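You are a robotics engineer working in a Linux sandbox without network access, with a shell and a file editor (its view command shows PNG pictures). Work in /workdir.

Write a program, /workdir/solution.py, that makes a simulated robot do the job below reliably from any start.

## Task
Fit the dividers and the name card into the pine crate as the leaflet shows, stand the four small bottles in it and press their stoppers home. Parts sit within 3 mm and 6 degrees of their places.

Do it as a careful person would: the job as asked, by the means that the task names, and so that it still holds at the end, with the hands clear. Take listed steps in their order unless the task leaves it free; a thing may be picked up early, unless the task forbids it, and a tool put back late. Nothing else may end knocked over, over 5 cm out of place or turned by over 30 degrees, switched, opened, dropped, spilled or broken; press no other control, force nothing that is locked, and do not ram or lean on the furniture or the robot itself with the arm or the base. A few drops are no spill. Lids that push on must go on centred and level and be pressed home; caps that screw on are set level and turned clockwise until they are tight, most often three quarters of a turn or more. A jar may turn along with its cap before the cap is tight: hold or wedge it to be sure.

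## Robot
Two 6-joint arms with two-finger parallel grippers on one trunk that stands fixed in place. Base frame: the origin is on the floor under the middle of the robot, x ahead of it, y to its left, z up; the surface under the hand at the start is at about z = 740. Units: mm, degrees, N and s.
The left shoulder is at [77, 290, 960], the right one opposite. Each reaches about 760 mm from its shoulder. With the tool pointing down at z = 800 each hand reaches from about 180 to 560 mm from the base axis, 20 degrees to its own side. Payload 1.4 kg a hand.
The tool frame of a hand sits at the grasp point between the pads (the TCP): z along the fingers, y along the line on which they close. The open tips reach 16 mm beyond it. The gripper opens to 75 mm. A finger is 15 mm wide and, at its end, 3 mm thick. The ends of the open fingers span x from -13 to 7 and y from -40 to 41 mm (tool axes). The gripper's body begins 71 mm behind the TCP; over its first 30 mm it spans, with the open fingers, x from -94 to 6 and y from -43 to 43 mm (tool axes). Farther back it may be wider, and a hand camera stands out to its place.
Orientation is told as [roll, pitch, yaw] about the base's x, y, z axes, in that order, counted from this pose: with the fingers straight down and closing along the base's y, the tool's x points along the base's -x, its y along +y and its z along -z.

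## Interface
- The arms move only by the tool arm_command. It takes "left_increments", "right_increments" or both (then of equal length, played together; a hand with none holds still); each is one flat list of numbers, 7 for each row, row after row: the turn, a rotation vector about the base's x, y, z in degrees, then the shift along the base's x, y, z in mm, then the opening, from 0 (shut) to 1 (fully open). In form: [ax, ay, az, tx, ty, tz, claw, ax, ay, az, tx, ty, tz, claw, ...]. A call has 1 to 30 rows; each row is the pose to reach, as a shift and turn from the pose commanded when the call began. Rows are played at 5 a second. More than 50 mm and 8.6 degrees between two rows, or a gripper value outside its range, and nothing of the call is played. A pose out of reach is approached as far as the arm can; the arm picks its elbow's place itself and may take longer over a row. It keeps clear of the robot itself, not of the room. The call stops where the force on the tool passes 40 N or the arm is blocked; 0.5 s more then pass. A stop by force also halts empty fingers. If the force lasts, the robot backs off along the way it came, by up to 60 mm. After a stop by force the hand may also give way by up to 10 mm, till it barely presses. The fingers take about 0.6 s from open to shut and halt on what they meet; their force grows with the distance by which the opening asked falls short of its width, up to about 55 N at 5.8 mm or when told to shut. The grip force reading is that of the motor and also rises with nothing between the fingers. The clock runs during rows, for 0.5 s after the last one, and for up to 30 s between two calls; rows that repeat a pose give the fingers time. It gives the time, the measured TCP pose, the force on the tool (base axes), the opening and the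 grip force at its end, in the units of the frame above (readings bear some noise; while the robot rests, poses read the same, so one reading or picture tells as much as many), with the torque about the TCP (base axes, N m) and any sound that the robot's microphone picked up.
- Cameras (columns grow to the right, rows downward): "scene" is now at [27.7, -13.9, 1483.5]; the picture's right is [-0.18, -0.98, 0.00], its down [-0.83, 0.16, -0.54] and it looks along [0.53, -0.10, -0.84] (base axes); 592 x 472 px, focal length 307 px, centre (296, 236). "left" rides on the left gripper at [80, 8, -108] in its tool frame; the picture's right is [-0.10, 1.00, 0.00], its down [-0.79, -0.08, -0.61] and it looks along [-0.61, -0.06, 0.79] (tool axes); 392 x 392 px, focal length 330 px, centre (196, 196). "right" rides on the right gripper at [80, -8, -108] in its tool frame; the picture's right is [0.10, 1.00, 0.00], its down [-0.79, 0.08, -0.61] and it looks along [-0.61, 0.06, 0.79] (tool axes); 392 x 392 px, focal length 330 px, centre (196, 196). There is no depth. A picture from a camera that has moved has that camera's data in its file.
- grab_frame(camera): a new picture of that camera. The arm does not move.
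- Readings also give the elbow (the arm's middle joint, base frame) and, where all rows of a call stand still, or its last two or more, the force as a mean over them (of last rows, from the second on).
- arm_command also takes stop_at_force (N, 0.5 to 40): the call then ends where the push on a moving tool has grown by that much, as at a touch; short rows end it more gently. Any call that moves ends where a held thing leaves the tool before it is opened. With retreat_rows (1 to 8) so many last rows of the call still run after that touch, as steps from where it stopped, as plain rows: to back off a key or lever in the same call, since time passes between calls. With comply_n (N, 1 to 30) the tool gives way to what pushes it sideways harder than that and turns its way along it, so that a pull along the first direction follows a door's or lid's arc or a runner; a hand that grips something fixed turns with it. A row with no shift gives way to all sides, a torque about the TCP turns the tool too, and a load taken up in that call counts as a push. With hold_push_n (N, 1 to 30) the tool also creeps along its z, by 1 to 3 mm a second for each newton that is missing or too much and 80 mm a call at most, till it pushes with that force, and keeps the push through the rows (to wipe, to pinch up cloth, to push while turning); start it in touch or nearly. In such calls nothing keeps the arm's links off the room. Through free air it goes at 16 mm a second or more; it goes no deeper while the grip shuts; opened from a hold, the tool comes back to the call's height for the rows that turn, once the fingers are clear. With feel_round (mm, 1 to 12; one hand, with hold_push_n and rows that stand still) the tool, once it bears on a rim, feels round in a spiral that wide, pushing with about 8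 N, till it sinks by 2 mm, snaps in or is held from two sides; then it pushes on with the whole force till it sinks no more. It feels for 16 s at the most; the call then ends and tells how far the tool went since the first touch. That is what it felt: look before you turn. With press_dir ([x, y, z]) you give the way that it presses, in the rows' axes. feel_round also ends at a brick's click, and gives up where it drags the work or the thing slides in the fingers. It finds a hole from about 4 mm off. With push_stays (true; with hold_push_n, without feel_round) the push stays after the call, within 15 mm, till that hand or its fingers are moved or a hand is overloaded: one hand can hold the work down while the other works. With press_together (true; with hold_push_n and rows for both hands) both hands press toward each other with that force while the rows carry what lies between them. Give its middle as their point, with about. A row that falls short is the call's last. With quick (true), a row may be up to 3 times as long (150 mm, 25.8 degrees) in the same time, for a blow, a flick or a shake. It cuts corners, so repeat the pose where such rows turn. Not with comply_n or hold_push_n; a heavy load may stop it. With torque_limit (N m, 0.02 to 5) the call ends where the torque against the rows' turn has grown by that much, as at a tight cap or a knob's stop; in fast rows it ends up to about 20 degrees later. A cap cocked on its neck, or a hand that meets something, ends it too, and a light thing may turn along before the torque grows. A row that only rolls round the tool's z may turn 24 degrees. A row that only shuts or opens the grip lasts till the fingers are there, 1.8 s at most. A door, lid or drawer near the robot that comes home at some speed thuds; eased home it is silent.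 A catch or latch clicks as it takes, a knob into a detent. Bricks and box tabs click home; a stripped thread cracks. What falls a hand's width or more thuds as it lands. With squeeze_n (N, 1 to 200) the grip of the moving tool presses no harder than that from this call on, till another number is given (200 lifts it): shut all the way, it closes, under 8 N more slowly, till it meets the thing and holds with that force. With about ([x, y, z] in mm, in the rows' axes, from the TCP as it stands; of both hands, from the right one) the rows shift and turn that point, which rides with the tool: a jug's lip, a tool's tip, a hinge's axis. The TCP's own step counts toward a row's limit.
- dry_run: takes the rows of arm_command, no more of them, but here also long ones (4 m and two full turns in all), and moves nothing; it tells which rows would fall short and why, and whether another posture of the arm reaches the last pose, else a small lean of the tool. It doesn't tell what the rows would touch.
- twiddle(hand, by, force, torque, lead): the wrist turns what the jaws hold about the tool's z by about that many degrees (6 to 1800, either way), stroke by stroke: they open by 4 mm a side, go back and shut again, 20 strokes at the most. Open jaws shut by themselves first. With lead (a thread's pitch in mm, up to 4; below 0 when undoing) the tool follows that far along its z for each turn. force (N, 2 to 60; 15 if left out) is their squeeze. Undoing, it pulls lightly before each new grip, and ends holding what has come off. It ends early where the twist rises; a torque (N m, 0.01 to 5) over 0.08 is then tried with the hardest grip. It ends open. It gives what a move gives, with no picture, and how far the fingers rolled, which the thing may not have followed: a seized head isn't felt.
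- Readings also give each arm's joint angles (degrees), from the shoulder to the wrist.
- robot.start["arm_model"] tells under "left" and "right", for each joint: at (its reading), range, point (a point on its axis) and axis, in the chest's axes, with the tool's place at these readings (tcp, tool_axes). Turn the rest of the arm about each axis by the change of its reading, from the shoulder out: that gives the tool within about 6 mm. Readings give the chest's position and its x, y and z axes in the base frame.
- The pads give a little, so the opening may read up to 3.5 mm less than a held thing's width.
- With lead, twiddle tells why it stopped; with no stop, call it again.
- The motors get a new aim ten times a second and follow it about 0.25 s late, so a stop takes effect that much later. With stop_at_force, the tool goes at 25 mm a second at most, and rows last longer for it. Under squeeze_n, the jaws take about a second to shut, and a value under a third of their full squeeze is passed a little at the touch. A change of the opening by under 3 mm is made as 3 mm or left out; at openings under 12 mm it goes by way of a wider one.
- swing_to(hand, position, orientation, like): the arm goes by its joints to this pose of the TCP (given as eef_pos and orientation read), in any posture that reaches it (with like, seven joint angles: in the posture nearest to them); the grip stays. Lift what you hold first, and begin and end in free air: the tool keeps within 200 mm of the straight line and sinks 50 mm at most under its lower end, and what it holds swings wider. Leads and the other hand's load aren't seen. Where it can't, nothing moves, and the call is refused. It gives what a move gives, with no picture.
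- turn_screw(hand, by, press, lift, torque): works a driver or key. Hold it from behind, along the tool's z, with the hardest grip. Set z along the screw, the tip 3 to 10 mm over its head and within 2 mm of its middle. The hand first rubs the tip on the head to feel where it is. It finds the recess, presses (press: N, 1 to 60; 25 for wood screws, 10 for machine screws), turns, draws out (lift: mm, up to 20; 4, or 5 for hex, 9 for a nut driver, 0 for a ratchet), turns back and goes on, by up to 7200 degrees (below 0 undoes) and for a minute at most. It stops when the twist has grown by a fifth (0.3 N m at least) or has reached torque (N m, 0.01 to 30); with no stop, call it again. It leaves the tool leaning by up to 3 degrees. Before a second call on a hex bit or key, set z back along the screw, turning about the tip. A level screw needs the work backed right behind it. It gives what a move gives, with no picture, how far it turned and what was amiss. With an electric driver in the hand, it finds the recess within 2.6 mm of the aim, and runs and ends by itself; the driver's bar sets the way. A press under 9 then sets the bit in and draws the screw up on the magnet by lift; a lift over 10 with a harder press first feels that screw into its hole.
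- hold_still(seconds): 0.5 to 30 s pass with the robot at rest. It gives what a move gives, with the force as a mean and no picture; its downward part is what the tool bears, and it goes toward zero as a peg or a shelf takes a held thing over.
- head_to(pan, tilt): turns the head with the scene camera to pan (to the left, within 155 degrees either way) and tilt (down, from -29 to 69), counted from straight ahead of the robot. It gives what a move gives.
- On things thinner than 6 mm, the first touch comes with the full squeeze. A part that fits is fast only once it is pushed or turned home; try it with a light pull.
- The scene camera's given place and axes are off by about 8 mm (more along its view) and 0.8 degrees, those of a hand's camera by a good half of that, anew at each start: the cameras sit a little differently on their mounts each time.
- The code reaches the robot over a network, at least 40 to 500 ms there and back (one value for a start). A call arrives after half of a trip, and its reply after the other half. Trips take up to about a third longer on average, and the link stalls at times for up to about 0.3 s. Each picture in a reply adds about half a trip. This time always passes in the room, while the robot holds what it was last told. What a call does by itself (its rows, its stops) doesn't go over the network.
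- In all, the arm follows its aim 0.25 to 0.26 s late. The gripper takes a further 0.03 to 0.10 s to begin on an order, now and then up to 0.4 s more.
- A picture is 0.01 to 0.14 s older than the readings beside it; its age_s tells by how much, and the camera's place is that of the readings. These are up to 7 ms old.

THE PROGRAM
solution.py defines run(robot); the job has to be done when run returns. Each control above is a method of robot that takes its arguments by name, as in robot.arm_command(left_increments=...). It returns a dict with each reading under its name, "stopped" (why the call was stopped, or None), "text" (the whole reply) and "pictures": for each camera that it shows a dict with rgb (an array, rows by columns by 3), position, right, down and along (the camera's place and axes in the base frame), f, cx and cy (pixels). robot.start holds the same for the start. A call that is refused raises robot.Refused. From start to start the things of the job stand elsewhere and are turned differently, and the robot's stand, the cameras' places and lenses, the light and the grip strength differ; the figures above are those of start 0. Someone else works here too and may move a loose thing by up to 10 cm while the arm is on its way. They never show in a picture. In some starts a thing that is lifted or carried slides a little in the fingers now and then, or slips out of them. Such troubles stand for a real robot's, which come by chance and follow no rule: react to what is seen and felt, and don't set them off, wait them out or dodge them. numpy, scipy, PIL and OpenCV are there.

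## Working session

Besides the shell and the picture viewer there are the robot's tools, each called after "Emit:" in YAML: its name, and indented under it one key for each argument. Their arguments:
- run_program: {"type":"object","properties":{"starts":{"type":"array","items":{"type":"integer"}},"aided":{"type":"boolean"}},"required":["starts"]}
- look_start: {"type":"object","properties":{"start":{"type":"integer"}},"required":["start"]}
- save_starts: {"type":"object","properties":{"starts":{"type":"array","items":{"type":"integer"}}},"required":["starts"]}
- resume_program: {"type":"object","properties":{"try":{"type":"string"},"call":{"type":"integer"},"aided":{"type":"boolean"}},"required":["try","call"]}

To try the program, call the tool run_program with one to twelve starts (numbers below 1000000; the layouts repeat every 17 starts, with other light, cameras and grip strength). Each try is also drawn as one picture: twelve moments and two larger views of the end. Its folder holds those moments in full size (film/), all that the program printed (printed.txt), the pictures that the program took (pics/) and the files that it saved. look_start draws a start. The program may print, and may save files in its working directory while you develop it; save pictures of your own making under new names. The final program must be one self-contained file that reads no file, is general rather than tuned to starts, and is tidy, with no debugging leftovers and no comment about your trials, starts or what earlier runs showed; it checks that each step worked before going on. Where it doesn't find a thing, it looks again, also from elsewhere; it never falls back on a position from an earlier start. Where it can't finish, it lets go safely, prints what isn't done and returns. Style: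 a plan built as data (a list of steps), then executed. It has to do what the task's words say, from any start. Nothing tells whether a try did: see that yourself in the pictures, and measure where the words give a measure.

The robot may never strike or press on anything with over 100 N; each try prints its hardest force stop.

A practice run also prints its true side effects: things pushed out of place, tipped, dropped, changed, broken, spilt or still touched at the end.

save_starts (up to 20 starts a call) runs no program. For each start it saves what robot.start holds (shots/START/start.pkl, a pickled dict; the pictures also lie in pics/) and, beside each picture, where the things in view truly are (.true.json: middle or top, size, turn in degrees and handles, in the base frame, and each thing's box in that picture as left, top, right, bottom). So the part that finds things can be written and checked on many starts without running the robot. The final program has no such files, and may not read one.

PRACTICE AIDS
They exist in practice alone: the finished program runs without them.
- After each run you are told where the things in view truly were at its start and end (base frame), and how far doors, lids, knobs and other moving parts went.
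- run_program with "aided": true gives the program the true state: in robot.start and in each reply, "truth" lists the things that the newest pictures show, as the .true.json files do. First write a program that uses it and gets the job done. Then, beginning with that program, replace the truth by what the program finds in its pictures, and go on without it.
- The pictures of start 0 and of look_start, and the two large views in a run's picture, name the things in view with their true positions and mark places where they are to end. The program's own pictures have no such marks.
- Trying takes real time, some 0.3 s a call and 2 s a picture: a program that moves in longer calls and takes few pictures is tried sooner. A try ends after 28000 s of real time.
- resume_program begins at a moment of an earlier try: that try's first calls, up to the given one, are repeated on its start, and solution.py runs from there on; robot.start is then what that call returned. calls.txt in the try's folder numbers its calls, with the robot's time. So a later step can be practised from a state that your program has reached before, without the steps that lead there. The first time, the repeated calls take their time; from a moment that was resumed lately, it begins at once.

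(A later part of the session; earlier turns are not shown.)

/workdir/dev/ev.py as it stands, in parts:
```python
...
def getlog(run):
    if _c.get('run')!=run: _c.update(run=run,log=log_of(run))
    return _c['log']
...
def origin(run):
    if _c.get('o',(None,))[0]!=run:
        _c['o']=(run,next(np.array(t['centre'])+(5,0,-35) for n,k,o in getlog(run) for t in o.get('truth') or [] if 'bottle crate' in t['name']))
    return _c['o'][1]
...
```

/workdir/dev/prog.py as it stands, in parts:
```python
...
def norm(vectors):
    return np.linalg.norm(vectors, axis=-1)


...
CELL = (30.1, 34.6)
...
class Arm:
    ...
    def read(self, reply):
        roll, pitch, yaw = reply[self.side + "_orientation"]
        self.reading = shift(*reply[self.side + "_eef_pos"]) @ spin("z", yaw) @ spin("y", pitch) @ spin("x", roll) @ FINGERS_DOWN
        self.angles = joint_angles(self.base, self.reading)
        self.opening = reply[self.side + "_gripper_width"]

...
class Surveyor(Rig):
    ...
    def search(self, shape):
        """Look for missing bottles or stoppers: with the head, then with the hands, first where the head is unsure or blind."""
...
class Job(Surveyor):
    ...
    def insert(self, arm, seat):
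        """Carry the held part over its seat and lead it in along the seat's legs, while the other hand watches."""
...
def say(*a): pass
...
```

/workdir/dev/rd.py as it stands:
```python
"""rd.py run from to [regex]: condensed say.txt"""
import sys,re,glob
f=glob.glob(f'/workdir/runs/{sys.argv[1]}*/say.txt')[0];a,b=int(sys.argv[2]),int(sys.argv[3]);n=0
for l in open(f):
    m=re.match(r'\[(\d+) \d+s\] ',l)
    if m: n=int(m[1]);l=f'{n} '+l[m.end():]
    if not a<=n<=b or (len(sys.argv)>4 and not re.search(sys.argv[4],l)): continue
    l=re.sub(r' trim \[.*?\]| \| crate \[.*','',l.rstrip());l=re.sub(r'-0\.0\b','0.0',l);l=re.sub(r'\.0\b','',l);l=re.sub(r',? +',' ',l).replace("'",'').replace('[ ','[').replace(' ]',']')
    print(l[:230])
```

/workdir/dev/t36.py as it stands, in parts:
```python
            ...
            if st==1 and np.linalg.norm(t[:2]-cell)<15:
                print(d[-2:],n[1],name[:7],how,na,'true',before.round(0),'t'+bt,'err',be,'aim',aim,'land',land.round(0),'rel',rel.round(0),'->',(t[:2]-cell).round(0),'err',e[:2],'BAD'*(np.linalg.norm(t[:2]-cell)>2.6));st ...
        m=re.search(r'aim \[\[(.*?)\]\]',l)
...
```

```bash
cd /workdir; sed -i "s/'BAD'\*(np/'BAD'*bool(np/" dev/t36.py; python3 dev/t36.py 010 | sed 's/\[ */[/g; s/  */ /g; s/\. / /g; s/\.\]/]/g; s/-0\([] ]\)/0\1/g'
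```

```text
51 217 back le r45 8 true [-1 -2 3] t1 err [-1.1 1.8 0.5] aim [-2.1 2 -2.5] land [-1 2 2] rel [-2 1 1] -> [2 1] err [-0.5 -0.2] 
51 273 back ri r35 7 true [-1 1 3] t1 err [-0.4 -0.5 -0.8] aim [-1.5 1.1 -3.8] land [-1 2 1] rel [-1 0 0] -> [-1 1] err [0.2 -1 ] 
51 334 front l r40 8 true [-2 -2 2] t0 err [0.5 0.8 0.1] aim [-2.4 0.9 -3.9] land [1 1 2] rel [0 0 1] -> [0 -1] err [0.2 -0.2] 
51 395 front r r25 8 true [-1 1 2] t1 err [-0.6 0 0.8] aim [-1.6 1.3 -3.2] land [-1 1 2] rel [-1 0 2] -> [-1 1] err [-0.8 -0.9] 
51 521 back ri r35 8 true [-3 0 3] t0 err [1.1 -0.5 -0.7] aim [-2.4 0 -3.7] land [-2 0 1] rel [-2 -1 0] -> [-3 1] err [0.4 -0.5] BAD
51 586 back ri r35 8 true [-2 -3 2] t1 err [1 1 -1.2] aim [-2.9 -1.9 -5.2] land [-1 -2 2] rel [-2 -3 0] -> [-3 -4] err [0 0.7] BAD
51 652 back ri r35 8 true [-2 0 5] t1 err [0.9 -1.1 -2.3] aim [-1.9 -0.9 -3.3] land [-1 -2 0] rel [-1 -2 -1] -> [-3 -1] err [-0.2 0.6] BAD
51 718 back ri r35 8 true [-3 -1 2] t0 err [1 -0.7 -1.9] aim [-2.9 -0.7 -5.9] land [-1 -2 0] rel [-2 -2 0] -> [-3 -1] err [0.4 -0.1] BAD
55 247 back le l25 8 true [1 -2 8] t1 err [-0.7 0.3 0 ] aim [1.1 -1.6 2 ] land [1 -2 3] rel [-1 -1 1] -> [0 0] err [-0.3 -0.2] 
55 323 back ri r55 10 true [0 -4 1] t1 err [-2.8 3.3 1.1] aim [-4.3 1.4 -3.8] land [-1 1 3] rel [-2 1 1] -> [2 -2] err [-0.2 -0.6] BAD
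55 402 back ri r50 9 true [2 1 4] t0 err [-0.8 0.2 -0.2] aim [-0.1 0.8 -2.2] land [-1 3 2] rel [-1 3 1] -> [2 1] err [-0.3 -0.5] 
55 464 front l l50 8 true [2 -4 9] t0 err [-1.5 1.5 -1.7] aim [1.7 -2.3 1.3] land [1 -3 2] rel [-2 -1 0] -> [0 -3] err [-0.6 -0.8] BAD
55 524 front l l25 6 true [0 0 6] t0 err [0 -0.6 0.2] aim [0.3 -0.3 0.2] land [2 -3 2] rel [2 -2 2] -> [1 -3] err [-0.5 0.6] BAD
55 586 front r r40 8 true [-1 -1 1] t0 err [-0.3 0.1 0.2] aim [-2.4 0.3 -4.8] land [0 0 2] rel [-1 0 1] -> [2 0] err [-0.6 -0.8] 
55 679 back ri l30 12 true [1 -2 7] t1 err [-1.5 1.6 -0.6] aim [-1 -1.1 0.4] land [0 -1 2] rel [-2 -1 1] -> [2 -3] err [-0.8 0.8] BAD
55 767 back ri l30 12 true [1 0 8] t1 err [0.5 -0.4 -0.5] aim [1.4 -1.4 1.5] land [1 -2 3] rel [0 -1 1] -> [1 -1] err [0.3 0.1] 
57 191 back le l25 3 true [0 -1 4] t0 err [0.9 -0.1 0.1] aim [0.6 -0.5 -1.9] land [2 0 2] rel [2 0 1] -> [1 -1] err [0.3 -1.1] 
57 239 back ri r60 5 true [-1 1 6] t0 err [0.3 -1 -0.4] aim [-0.8 0.2 -0.4] land [2 1 2] rel [0 1 0] -> [0 3] err [-0.1 -0.4] BAD
57 304 back ri l30 8 true [-2 1 5] t0 err [0.2 -0.7 0 ] aim [-1.2 -1.7 -1 ] land [-1 -1 2] rel [-1 0 1] -> [0 1] err [-0.8 -0.6] 
57 357 front l l45 6 true [-2 1 5] t0 err [0.2 -0.3 -0.2] aim [-2.5 0.5 -1.2] land [0 -1 1] rel [-1 -1 1] -> [1 -1] err [-0.2 -0.1] 
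57 431 front r r50 5 true [0 2 7] t0 err [0.3 -1.2 -0.5] aim [0.6 -0.3 0.5] land [2 2 2] rel [0 1 1] -> [-1 2] err [-0.1 0.1] 
60 217 back le l25 6 true [1 -1 3] t0 err [-0.9 0.6 -0.3] aim [0.2 -0.2 -3.3] land [1 -1 1] rel [0 -2 1] -> [2 -1] err [-1.6 0.1] 
60 346 back ri r30 4 true [0 2 8] t0 err [0.6 -0.7 0.2] aim [0.8 0.2 2.2] land [2 2 4] rel [1 1 1] -> [2 4] err [-0.4 -0.6] BAD
64 179 back le l40 5 true [1 -1 5] t0 err [-0.4 0.4 0.4] aim [0.7 -0.2 -0.6] land [1 -2 2] rel [1 0 1] -> [2 -2] err [-0.5 0.6] 
64 235 back ri r35 7 true [-1 3 6] t0 err [0.9 -2.3 -1.6] aim [-0.2 0.6 -1.6] land [2 1 1] rel [1 0 0] -> [2 4] err [-0.7 -0.8] BAD
64 285 back ri r40 3 true [0 3 4] t0 err [-0.2 -1.9 -0.3] aim [-0.4 0.8 -2.3] land [1 1 2] rel [1 1 1] -> [2 3] err [-0.4 -0.9] BAD
64 347 back ri r40 6 true [-1 2 4] t0 err [0.5 -2.1 -0.9] aim [-1.2 -0.1 -2.9] land [1 1 1] rel [0 1 0] -> [-1 5] err [-0.1 -1.1] BAD
64 405 back ri r40 5 true [-1 4 5] t0 err [0.9 -2.5 -0.9] aim [-0.1 1.1 -1.9] land [1 0 1] rel [-1 0 0] -> [0 4] err [0.3 -0.9] BAD
64 458 front l r40 5 true [1 0 6] t1 err [-1.4 0.7 -0.5] aim [0.6 1 -0.5] land [0 2 2] rel [-1 1 1] -> [1 0] err [-0.7 -0.7] 
64 517 back le l30 5 true [1 -3 6] t0 err [-1.7 1.6 0.2] aim [-0.2 -1.7 0.2] land [0 -2 2] rel [0 -2 1] -> [2 -5] err [-0.1 -0.2] BAD
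67 161 back le l25 5 true [2 -1 6] t1 err [-0.8 0.2 -0.6] aim [-0.2 0.1 -0.6] land [0 -1 2] rel [0 -1 1] -> [2 -1] err [0.4 0.2] 
67 214 back ri r35 6 true [-1 3 5] t0 err [0.7 -2.7 -0.4] aim [0.4 0.2 -1.4] land [0 0 1] rel [-1 -1 0] -> [-2 3] err [0.4 -1.4] BAD
67 277 back ri l25 6 true [1 -4 8] t0 err [-0.5 3.7 -2.2] aim [0.7 0.5 -0.2] land [1 0 0] rel [0 1 -1] -> [0 -4] err [-0.4 -0.2] BAD
67 343 back ri l25 8 true [1 -2 7] t1 err [-0.5 1.3 -1.3] aim [1 0.7 -0.3] land [2 -1 1] rel [1 -1 1] -> [2 -2] err [-0.7 -0.5] BAD
67 397 back ri l25 5 true [0 -2 5] t0 err [0 1.4 -0.6] aim [0.5 0.1 -1.6] land [1 -1 1] rel [1 -1 0] -> [1 -2] err [-0.8 -0.5] 
67 434 front l l55 2 true [0 -1 6] t0 err [0.9 0.7 -0.3] aim [0.3 -0.4 -0.3] land [2 0 2] rel [0 0 1] -> [2 -1] err [-0.6 1 ] 
67 514 front r r30 8 true [-1 -1 2] t0 err [-0.6 0.5 0.9] aim [-2 -0.3 -3.1] land [-1 -1 2] rel [-1 -2 1] -> [0 -1] err [-1.6 0.1] 
```

```bash
cd /workdir; python3 dev/rd.py 010_start55 120 190 "survey|look|=====" | cut -c1-200 | head -34; python3 dev/rd.py 010_start55 770 786 | cut -c1-220; python3 - <<'E'
import sys;sys.path.insert(0,'dev')
from ev import *
for run in ('010_start55','010_start57','010_start60','010_start51','010_start64','010_start67'):
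    log=getlog(run);o=origin(run);last={}
    print(run,o)
    seen=[]
    for i,(n,k,r) in enumerate(log):
        if n=='start' or k.get('camera')=='scene':
            T=sorted((t['name'][:9],tuple(t['centre']),t['tilt']) for t in r.get('truth') or [] if 'centre' in t and ('wine' in t['name'] or t['name'].endswith('stopper')))
            new=[t for t in T if not any(t[0]==s[0] and norm(np.subtract(t[1],s[1]))<8 for s in seen) and t[1][2]<848]
            if new: print('  ',i,new);seen+=new
E
```

```text
126 ===== have all stoppers within reach
129 survey None [(array([335. -126. 749.]) 0 1) (array([592. -6. 749.]) 0 0.96) (array([296. 12. 740.]) 0 0.88) (array([375. -255. 740.]) 0 0.62) (array([678. 126. 740.]) 0 0.58)]
129 look left 121 1 [-124. 21. 227.]
132 survey left [(array([592. -5. 748.]) 0 0.9)]
132 look right 429 0.67 [-38. -63. 223.]
134 survey right []
134 look right 153 0.95 [-70. 116. 256.]
136 survey right [(array([323. -133. 751.]) 0 0.86)]
136 look left 165 1 [34. 153. 243.]
138 survey left [(array([316. -267. 750.]) 77 0.57)]
138 look right 258 1 [-54. -95. 195.]
140 survey right [(array([588. -10. 747.]) 0 0.93)]
140 look right 360 1 [1. 131. 191.]
143 survey right []
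143 look right 360 1 [-146. -13. 192.]
145 survey right []
145 look right 285 1 [-59. -131. 273.]
147 survey right [(array([595. -19. 748.]) 0 0.8)]
147 look left 331 0.76 [-168. -97. 303.]
150 survey left [(array([590. -4. 748.]) 0 0.96)]
150 look right 63 1 [-91. -26. 229.]
153 survey right [(array([330. -125. 751.]) 0 0.85) (array([319. 15. 750.]) 77 0.71)]
153 look right 339 1 [-108. -1. 193.]
155 survey right []
155 look right 76 1 [-25. -206. 212.]
157 survey right [(array([597. -13. 745.]) 0 0.91)]
157 ===== have all stoppers within reach
160 survey None [(array([335. -126. 749.]) 0 1) (array([592. -5. 749.]) 0 0.96) (array([296. 12. 740.]) 0 0.86) (array([363. -255. 740.]) 0 0.65)]
160 look right 422 0.67 [-82. -132. 213.]
162 survey right []
162 look right 119 0.95 [110. -113. 240.]
165 survey right [(array([327. -135. 748.]) 0 0.9)]
165 look left 120 1 [-72. 142. 221.]
167 survey left [(array([591. -5. 746.]) 0 0.87)]
772 gauge [bottle bottle bottle bottle crate] n [[123 110 0] [64 97 0] [93 52 0] [95 76 0] [73 90 0]] sup [0.79 0.66 0.81 0.71 0.9] x [[0.2 -0.3 -0.1 -0.6 -2 -0.5] [-0.1 0 0 5.1 -2.1 -3.1] [0 0 0 0 0 0] [0 0 0 -0.3 1.1 0
772 truth bottle [-29. 32. 103.] tilt 0 yaw -39 | err [-0. 0.8 -0.1] lean 0.1 yaw -0.3
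772 truth bottle [-28. -35. 103.] tilt 0 yaw 105 | err [-0.3 -0.4 -0.1] lean 0.4 yaw -0.3
772 truth bottle [31. -36. 103.] tilt 0 yaw 60 | err [0.2 -0.5 -0.2] lean 0.1 yaw -0.3
772 truth bottle [30. 35. 103.] tilt 0 yaw -60 | err [0.1 -0.7 -0.2] lean 0.3 yaw -0.3
772 ===== put in the stopper of the back left bottle
777 survey None [(array([335. -126. 749.]) 0 1) (array([593. -169. 749.]) 0 0.96) (array([593. -6. 748.]) 0 0.96) (array([296. 12. 740.]) 0 0.89) (array([678. 116. 740.]) 0 0.75)]
777 updated stopper 10
777 updated stopper 12
777 plan stopper [296. 12. 755.] 0 left tilt 25 [-4. 0. 32.] lean 0 score 29 direct
781 gauge [stopper] n [[22]] sup [0.33] x [[0 0 0 -0.4 6 1.4]]
781 truth stopper [-175. -133. 4.] tilt 74 yaw 150 | err [-13.5 -1.9 2.5] lean 0 yaw -0.3
781 TROUBLE the stopper is not where it was seen
781 ===== put in the stopper of the back left bottle
785 survey None []
785 survey None [(array([335. -126. 749.]) 0 1) (array([593. -170. 748.]) 0 0.96) (array([592. -6. 749.]) 0 0.96) (array([296. 12. 740.]) 0 0.89) (array([678. 122. 740.]) 0 0.6)]
785 plan stopper [296. 12. 755.] 0 left tilt 25 [-4. 0. 32.] lean 0 score 30 direct
010_start55 [485. 140. 749.]
   0 [('cork stop', (310.0, 7.0, 753.0), 77), ('cork stop', (334.0, -132.0, 764.0), 0), ('cork stop', (591.0, -177.0, 764.0), 0), ('cork stop', (592.0, -13.0, 764.0), 0), ('small rhu', (349.0, 81.0, 844.0), 0), ('small rhu', (370.0, -299.0, 835.0), 0), ('small rhu', (515.0, -142.0, 844.0), 0), ('small rhu', (619.0, 65.0, 844.0), 0)]
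010_start57 [485. 190. 749.]
   0 [('cork stop', (336.0, 76.0, 764.0), 0), ('cork stop', (348.0, -21.0, 764.0), 0), ('cork stop', (366.0, -98.0, 764.0), 0), ('cork stop', (522.0, -278.0, 755.0), 180), ('small rhu', (347.0, -341.0, 765.0), 90), ('small rhu', (349.0, 179.0, 844.0), 0), ('small rhu', (580.0, -114.0, 844.0), 0), ('small rhu', (618.0, 172.0, 844.0), 0)]
   94 [('small rhu', (464.0, -5.0, 844.0), 0)]
   374 [('small rhu', (345.0, -329.0, 790.0), 94)]
   441 [('cork stop', (335.0, 76.0, 794.0), 0)]
   473 [('cork stop', (347.0, -22.0, 793.0), 0)]
   510 [('cork stop', (365.0, -97.0, 793.0), 0)]
   537 [('cork stop', (567.0, -356.0, 756.0), 180)]
   560 [('cork stop', (566.0, -357.0, 782.0), 180)]
   582 [('cork stop', (360.0, -4.0, 791.0), 93)]
010_start60 [435.  40. 749.]
   0 [('cork stop', (271.0, -379.0, 755.0), 0), ('cork stop', (322.0, -132.0, 764.0), 0), ('cork stop', (482.0, -103.0, 764.0), 0), ('small rhu', (278.0, 27.0, 844.0), 0), ('small rhu', (291.0, -310.0, 844.0), 0), ('small rhu', (490.0, -482.0, 765.0), 90), ('small rhu', (491.0, -285.0, 844.0), 0)]
   37 [('cork stop', (533.0, -14.0, 764.0), 0)]
010_start51 [485.  40. 749.]
   0 [('cork stop', (454.0, -141.0, 764.0), 0), ('cork stop', (488.0, -329.0, 764.0), 0), ('cork stop', (570.0, -337.0, 764.0), 0), ('cork stop', (580.0, -263.0, 764.0), 0), ('small rhu', (329.0, -327.0, 844.0), 0), ('small rhu', (353.0, -196.0, 844.0), 0), ('small rhu', (363.0, 12.0, 844.0), 0), ('small rhu', (617.0, -68.0, 844.0), 0)]
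   81 [('small rhu', (509.0, -196.0, 844.0), 0)]
   408 [('cork stop', (453.0, -142.0, 795.0), 1)]
   438 [('cork stop', (579.0, -264.0, 789.0), 1)]
   756 [('cork stop', (552.0, -260.0, 764.0), 180)]
   779 [('cork stop', (570.0, -339.0, 791.0), 1)]
   821 [('cork stop', (550.0, -262.0, 791.0), 180)]
   842 [('cork stop', (379.0, -123.0, 790.0), 93)]
010_start64 [485.  40. 749.]
   0 [('cork stop', (332.0, -277.0, 764.0), 0), ('cork stop', (341.0, -177.0, 764.0), 0), ('cork stop', (380.0, -89.0, 764.0), 0), ('cork stop', (400.0, -399.0, 755.0), 0), ('small rhu', (349.0, 56.0, 844.0), 0), ('small rhu', (524.0, -196.0, 844.0), 0), ('small rhu', (600.0, -266.0, 844.0), 0), ('small rhu', (620.0, -92.0, 844.0), 0)]
   81 [('small rhu', (434.0, -150.0, 844.0), 0)]
010_start67 [435.  90. 749.]
   0 [('cork stop', (282.0, -175.0, 764.0), 0), ('cork stop', (322.0, -346.0, 755.0), 0), ('cork stop', (389.0, -135.0, 764.0), 0), ('cork stop', (392.0, -306.0, 764.0), 0), ('small rhu', (277.0, 75.0, 844.0), 0), ('small rhu', (286.0, -100.0, 844.0), 0), ('small rhu', (474.0, -430.0, 765.0), 90), ('small rhu', (476.0, -218.0, 844.0), 0)]
   444 [('small rhu', (472.0, -430.0, 791.0), 90)]
   531 [('cork stop', (388.0, -133.0, 791.0), 0)]
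   566 [('cork stop', (280.0, -174.0, 791.0), 0)]
   596 [('cork stop', (321.0, -346.0, 785.0), 2)]
   630 [('cork stop', (392.0, -305.0, 793.0), 0)]
   647 [('cork stop', (519.0, -235.0, 790.0), 1)]
```

```bash
cd /workdir; python3 dev/rd.py 010_start60 122 160 | cut -c1-200 | head -40; ls runs/010_start60/dbg | awk -F. '$1>130 && $1<162' | tr '\n' ' '; python3 -c "
import cv2,numpy as np,glob
fs=[f for f in sorted(glob.glob('runs/010_start60/dbg/*.jpg')) if 133<int(f[-7:-4])<161]
ims=[cv2.imread(f)[:,-784:] for f in fs[:3]]
cv2.imwrite('v/s.png',cv2.resize(np.hstack(ims),None,fx=.6,fy=.6,interpolation=cv2.INTER_AREA))"
```

```text
122 gauge [name card crate] n [[23 49] [56 162]] sup [0.75 0.98] x [[0 -0.1 0 -0.7 -0.3 -0.2] [0 0 0 -0.1 0 -0.2] [0 -0.2 0.2 0 -0.1 -0.4]]
122 truth name card [-70. 0. 71.] tilt 0 yaw -90 | err [-0.1 -0.8 -1.] lean 0.5 yaw 0.1
122 ===== have all stoppers within reach
125 survey None [(array([282. -374. 739.]) 0 1) (array([332. -126. 749.]) 0 1) (array([492. -96. 749.]) 0 1) (array([278. -348. 740.]) 0 0.59)]
125 look right 111 1 [-21. -131. 232.]
127 survey right [(array([284. -374. 740.]) 0 0.88)]
127 updated stopper 2
127 look right 87 1 [-41. -155. 239.]
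129 survey right []
129 look left 145 1 [-118. 63. 239.]
133 survey left [(array([493. -97. 748.]) 0 0.9) (array([544. -7. 748.]) 0 0.82)]
133 updated stopper 1
133 plan stopper [544. -7. 764.] 0 right tilt 20 0 lean 0 score 28 (array([427. -164. 749.]) 0)
139 gauge [stopper] n [[5]] sup [0.17] x [[0 0 0 0.3 0.7 0.1]]
139 truth stopper [98. -54. 15.] tilt 0 yaw -117 | err [1.2 0.3 -0.5] lean 0 yaw -0.6
139 TROUBLE the stopper is not where it was seen
139 ===== have all stoppers within reach
143 survey None [(array([504. -280. 749.]) 0 0.96) (array([302. -307. 749.]) 0 0.94) (array([286. 34. 749.]) 0 0.88) (array([492. -388. 766.]) 90 0.66)]
143 survey None [(array([282. -374. 739.]) 0 1) (array([332. -126. 749.]) 0 1) (array([493. -96. 749.]) 0 1) (array([278. -348. 740.]) 0 0.66) (array([269. 67. 740.]) 0 0.56)]
144 survey None [(array([282. -374. 739.]) 0 1) (array([332. -126. 749.]) 0 1) (array([492. -96. 749.]) 0 1) (array([280. -348. 740.]) 0 0.65) (array([220. 432. 740.]) 0 0.55)]
144 look right 142 1 [-61. -82. 198.]
147 survey right [(array([284. -374. 741.]) 0 0.64)]
147 look left 357 1 [-18. 117. 218.]
149 survey left [(array([269. 68. 749.]) 77 0.56)]
149 look right 101 1 [-126. 22. 247.]
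151 survey right []
151 look right 387 1 [62. 114. 223.]
153 survey right []
153 look left 154 1 [-140. -15. 260.]
155 survey left [(array([543. -7. 749.]) 0 0.82)]
155 plan stopper [543. -7. 764.] 0 right tilt 20 0 lean 0 score 29 (array([427. -164. 749.]) 0)
160 gauge [stopper] n [[3]] sup [0.1] x [[0 0 0 -0.7 2.4 -0.1]]
160 truth stopper [98. -54. 15.] tilt 0 yaw -117 | err [0.5 0.3 0.2] lean 0 yaw -0.6
160 TROUBLE the stopper is not where it was seen
160 ===== stand the back left bottle in the crate
139.jpg 160.jpg 
```

View /workdir/v/s.png

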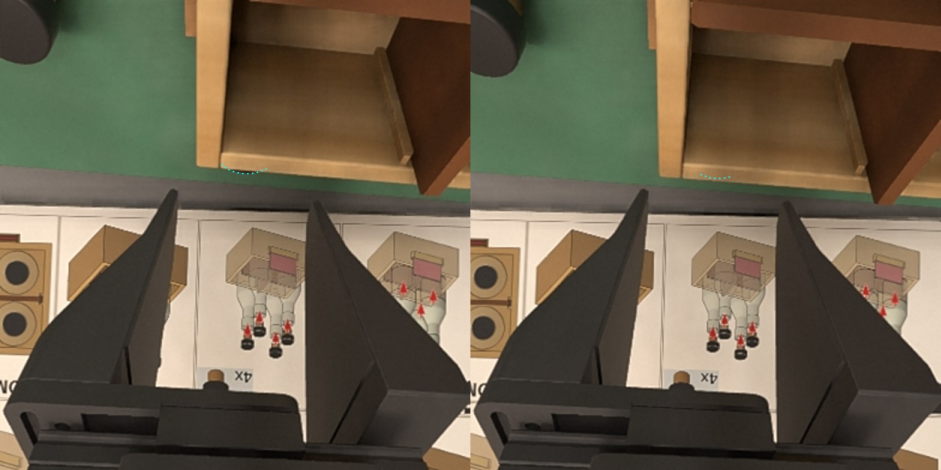

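```bash
cd /workdir; ls runs/010_start61 | tr '\n' ' '; echo; grep -hE "STOPPED|slipped|thud" runs/00[789]*/say.txt runs/010*/say.txt -H | sed 's/runs.//; s/.say.txt//; s/; the commanded.*//; s/stopped in row/row/' | grep -v TROUBLE | cut -c1-150; python3 dev/rd.py 010_start67 622 660 | cut -c1-170 | grep -vE "gauge|weigh" | head -30
```

```text
calls.txt dbg film film.png log.pkl pics printed.txt say.txt solution.py st 
010_start52:[82 203s] STOPPED row 24 (left hand): the held thing left the tool
010_start53:[75 182s] STOPPED row 11 (left hand): the held thing left the tool
010_start53:[88 212s] STOPPED row 15 (left hand): the held thing left the tool
010_start53:[105 254s] STOPPED row 9 (left hand): the held thing left the tool
010_start59:[89 226s] STOPPED row 16 (left hand): the held thing left the tool
010_start61:[113 248s] STOPPED row 6 (left hand): the held thing left the tool
010_start64:[531 1053s] STOPPED row 9 (left hand): the held thing left the tool
010_start65:[73 171s] STOPPED row 8 (left hand): the held thing left the tool
010_start66:[70 175s] STOPPED row 13 (left hand): the held thing left the tool
623 truth stopper [-43. -396. 15.] tilt 0 yaw -38 | err [-5.4 -3.8 -3.3] lean 0.2 yaw 0.9
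625 truth stopper [-43. -396. 15.] tilt 0 yaw -38 | err [-5.4 -4.1 -0.6] lean 0.1 yaw 0.9
627 closed 27.1 lag [0.06 -0.7 0.1] off [-0.03 0.02 -0.13 0.43 -0. 0.57]
628 lifted 27.1 [-0.1 -0.25 -1.78]
629 truth stopper [-43. -395. 44.] tilt 0 yaw -39 | err [-5.4 -4.1 -2.6] lean 3.1 yaw -89.3
630 survey None []
632 truth stopper [86. -329. 51.] tilt 4 yaw -39 | err [-4.8 -4.1 -2.8] lean 1 yaw -89.2
633 down 6 lag [-0.12 -0.71 0.44]
634 down 0 lag [-0.01 -1.92 0.73]
635 down -4 lag [1.03 -0.85 2.14]
635 release lag [1.03 -0.85 2.14]
638 plan stopper [526. -249. 764.] 0 right tilt 25 [-4. 0. 32.] lean 0 score 33 direct
640 truth stopper [86. -326. 15.] tilt 0 yaw -38 | err [-3.7 -2.1 0.3] lean 0.3 yaw 0.9
642 truth stopper [86. -326. 15.] tilt 0 yaw -38 | err [-3.2 -2.1 -0.] lean 0.7 yaw 0.9
644 closed 27.9 lag [-0.53 -0.7 0.48] off [-0.05 -0.12 0.13 -0.44 0.65 0.73]
645 lifted 27.9 [-2.05 -0.5 -4.12]
646 truth stopper [84. -325. 41.] tilt 1 yaw -38 | err [-3. -3.4 -0.5] lean 1.1 yaw 10.9
647 survey None []
648 look left 39 0.95 [-101. 259. 83.]
651 truth stopper [-30. -39. 231.] tilt 2 yaw 1 | err [-1. -0.4 -0.] lean 1.1 yaw 50.5
654 truth stopper [-32. -36. 217.] tilt 1 yaw 2 | err [-0.5 -0.2 -0.5] lean 0.6 yaw 51
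654 aim [[-1.1 1.2 -2]] lag [-0.47 -1.17 -1.97] w 0.00
657 truth stopper [-30. -36. 217.] tilt 1 yaw 1 | err [-1.4 -1.1 -0.1] lean 0.4 yaw 50.8
657 aim [[-0.9 -0.1 -1.6]] lag [-0.07 -0.95 -1.45] w 0.00
660 truth stopper [-30. -37. 219.] tilt 1 yaw 2 | err [-0.8 -0.1 -0.3] lean 0.3 yaw 51
660 aim [[-0.6 -0.8 0.2]] lag [-0.44 -0.63 0.33] w 0.00
```

```bash
cd /workdir; python3 dev/rd.py 010_start51 745 822 | cut -c1-190 | grep -vE "gauge|weigh|look" | head -24; echo; python3 dev/rd.py 010_start64 522 560 | cut -c1-190 | grep -vE "gauge|weigh|look" | head -24; cat runs/010_start64/printed.txt | cut -c1-300
```

```text
746 press 12 lag [-0.82 -0.5 -1.65] 
747 press 20 lag [-2.91 -1.92 -5.38] 
748 HEARD snap
748 press 27 lag [-3.32 -2.87 -13.13] snap
750 ===== put in the stopper of the front left bottle
750 plan stopper [479. -327. 764.] 0 right tilt 30 [-5. 0. 32.] lean 0 score 31 direct
753 truth stopper [85. -377. 15.] tilt 0 yaw -75 | err [-83.7 9. -0.] lean 0 yaw 0.2
753 TROUBLE the stopper is not where it was seen
753 ===== put in the stopper of the front left bottle
756 survey None []
756 survey None [(array([561. -335. 748.]) 0 0.99) (array([254. -366. 739.]) 0 0.7) (array([678. 108. 740.]) 0 0.66) (array([679. 3. 740.]) 0 0.62)]
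757 survey None [(array([560. -335. 749.]) 0 0.99) (array([254. -366. 739.]) 0 0.78) (array([680. 100. 740.]) 0 0.65) (array([681. 11. 739.]) 0 0.64)]
759 survey left []
762 survey right []
765 survey left []
767 survey right []
769 survey right [(array([543. -262. 779.]) 180 0.92) (array([559. -338. 748.]) 0 0.89)]
769 updated stopper 3
769 plan stopper [559. -338. 763.] 0 right tilt 30 [-5. 0. 32.] lean 0 score 32 direct
772 truth stopper [85. -377. 15.] tilt 0 yaw -75 | err [-2. -5.1 -0.6] lean 0.4 yaw 0.2
774 truth stopper [85. -377. 15.] tilt 0 yaw -75 | err [-1.5 -5.1 -0.9] lean 0.8 yaw 0.2
776 closed 27.5 lag [-0.86 -0.7 -0.88] off [0.03 -0.17 -0.09 -1.16 0.81 -0.35]
777 lifted 27.5 [-0.82 -1. -3.96]
778 truth stopper [85. -379. 42.] tilt 1 yaw -74 | err [-1.8 -4.2 -0.6] lean 1.4 yaw -9.8

522 truth bottle [32. 30. 103.] tilt 0 yaw -48 | err [0.2 -0. -0.] lean 0.1 yaw -0.1
522 truth bottle [-29. 35. 103.] tilt 0 yaw 171 | err [-0.7 -0.4 -0.1] lean 0.2 yaw -0.1
522 truth bottle [30. -31. 103.] tilt 0 yaw 84 | err [0.6 -0.8 -0.] lean 0.3 yaw -0.1
522 plan bottle [513. 73. 852.] 0 left tilt 30 [-2. 0. 180.] lean 0 score 35 direct
526 truth bottle [32. 30. 103.] tilt 0 yaw -48 | err [0.7 0.1 0.4] lean 0.4 yaw -0.1
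528 truth bottle [32. 30. 103.] tilt 0 yaw -48 | err [0.6 0.1 0.6] lean 0.5 yaw -0.1
530 closed 26.2 lag [-1.03 0.11 -1.48] off [-0.06 -0.16 0.13 -1.93 0.91 -0.61]
531 STOPPED stopped in row 9 (left hand): the held thing left the tool; the commanded pose is now the measured one
531 TROUBLE the left arm was stopped: stopped in row 9 (left hand): the held thing left the tool; the commanded pose is now the measured one
533 survey None [(array([598. -262. 749.]) 0 0.94) (array([514. 69. 749.]) 0 0.66)]
533 survey None [(array([328. -273. 749.]) 0 1) (array([337. -174. 749.]) 0 1) (array([376. -86. 749.]) 0 1) (array([396. -394. 740.]) 0 0.99)]
Trouble in 'stand the back left bottle in the crate': the left arm was stopped: stopped in row 9 (left hand): the held thing left the tool; the commanded pose is now the measured one
Not done: stand the back left bottle in the crate; stand the front right bottle in the crate; put in the stopper of the back left bottle; press home the stopper of the back left bottle; put in the stopper of the back right bottle; press home the stopper of the back right bottle; put in the stopper o
calls 534 sim 1058.8 real 1280 cpu 71
```

```bash
cd /workdir; cat > dev/t37.py <<'E'
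from ev import *
import re
for d in sorted(sum((glob.glob(f'/workdir/runs/{a}*') for a in sys.argv[1:]),[])):
    run=os.path.basename(d);txt=open(d+'/say.txt').read()
    m=re.search(r'\[(\d+) \d+s\] (===== put in the stopper|.*plan stopper.*direct)',txt)
    if not m: continue
    log=getlog(run);o=origin(run);tr={}
    for i,(n,k,r) in enumerate(log):
        if i>=int(m[1])-8:
            for t in r.get('truth') or []:
                if 'wine' in t['name'] and 'centre' in t and norm((t['centre']-o)[:2])<60:
                    p=(t['centre']-o)[:2];key=tuple(np.sign(p).astype(int));e=tuple(np.round(p-np.sign(p)*CELL).astype(int))
                    if not tr.setdefault(key,[]) or tr[key][-1]!=e: tr[key].append(e)
    print(run[-2:],' | '.join(' '.join('%d,%d'%e for e in (v if len(v)<6 else v[:2]+v[-3:])) for v in tr.values()))
E
cd dev; python3 t37.py 008 009 010
```

```text
51 2,1 2,0 2,1 2,0 | -1,1 -2,1 -2,0 | 0,-1 0,-2 | -1,1 -1,6 -3,-1 -2,-1 -3,-1
55 0,0 | 2,0 | 1,-1 | 1,-3
57 1,-1 1,-2 1,-1 | -1,3 -1,2 | 1,-1 | 0,1
67 1,-2 | 0,-1 | 2,-1 3,-1 2,-1 | 2,-1
```

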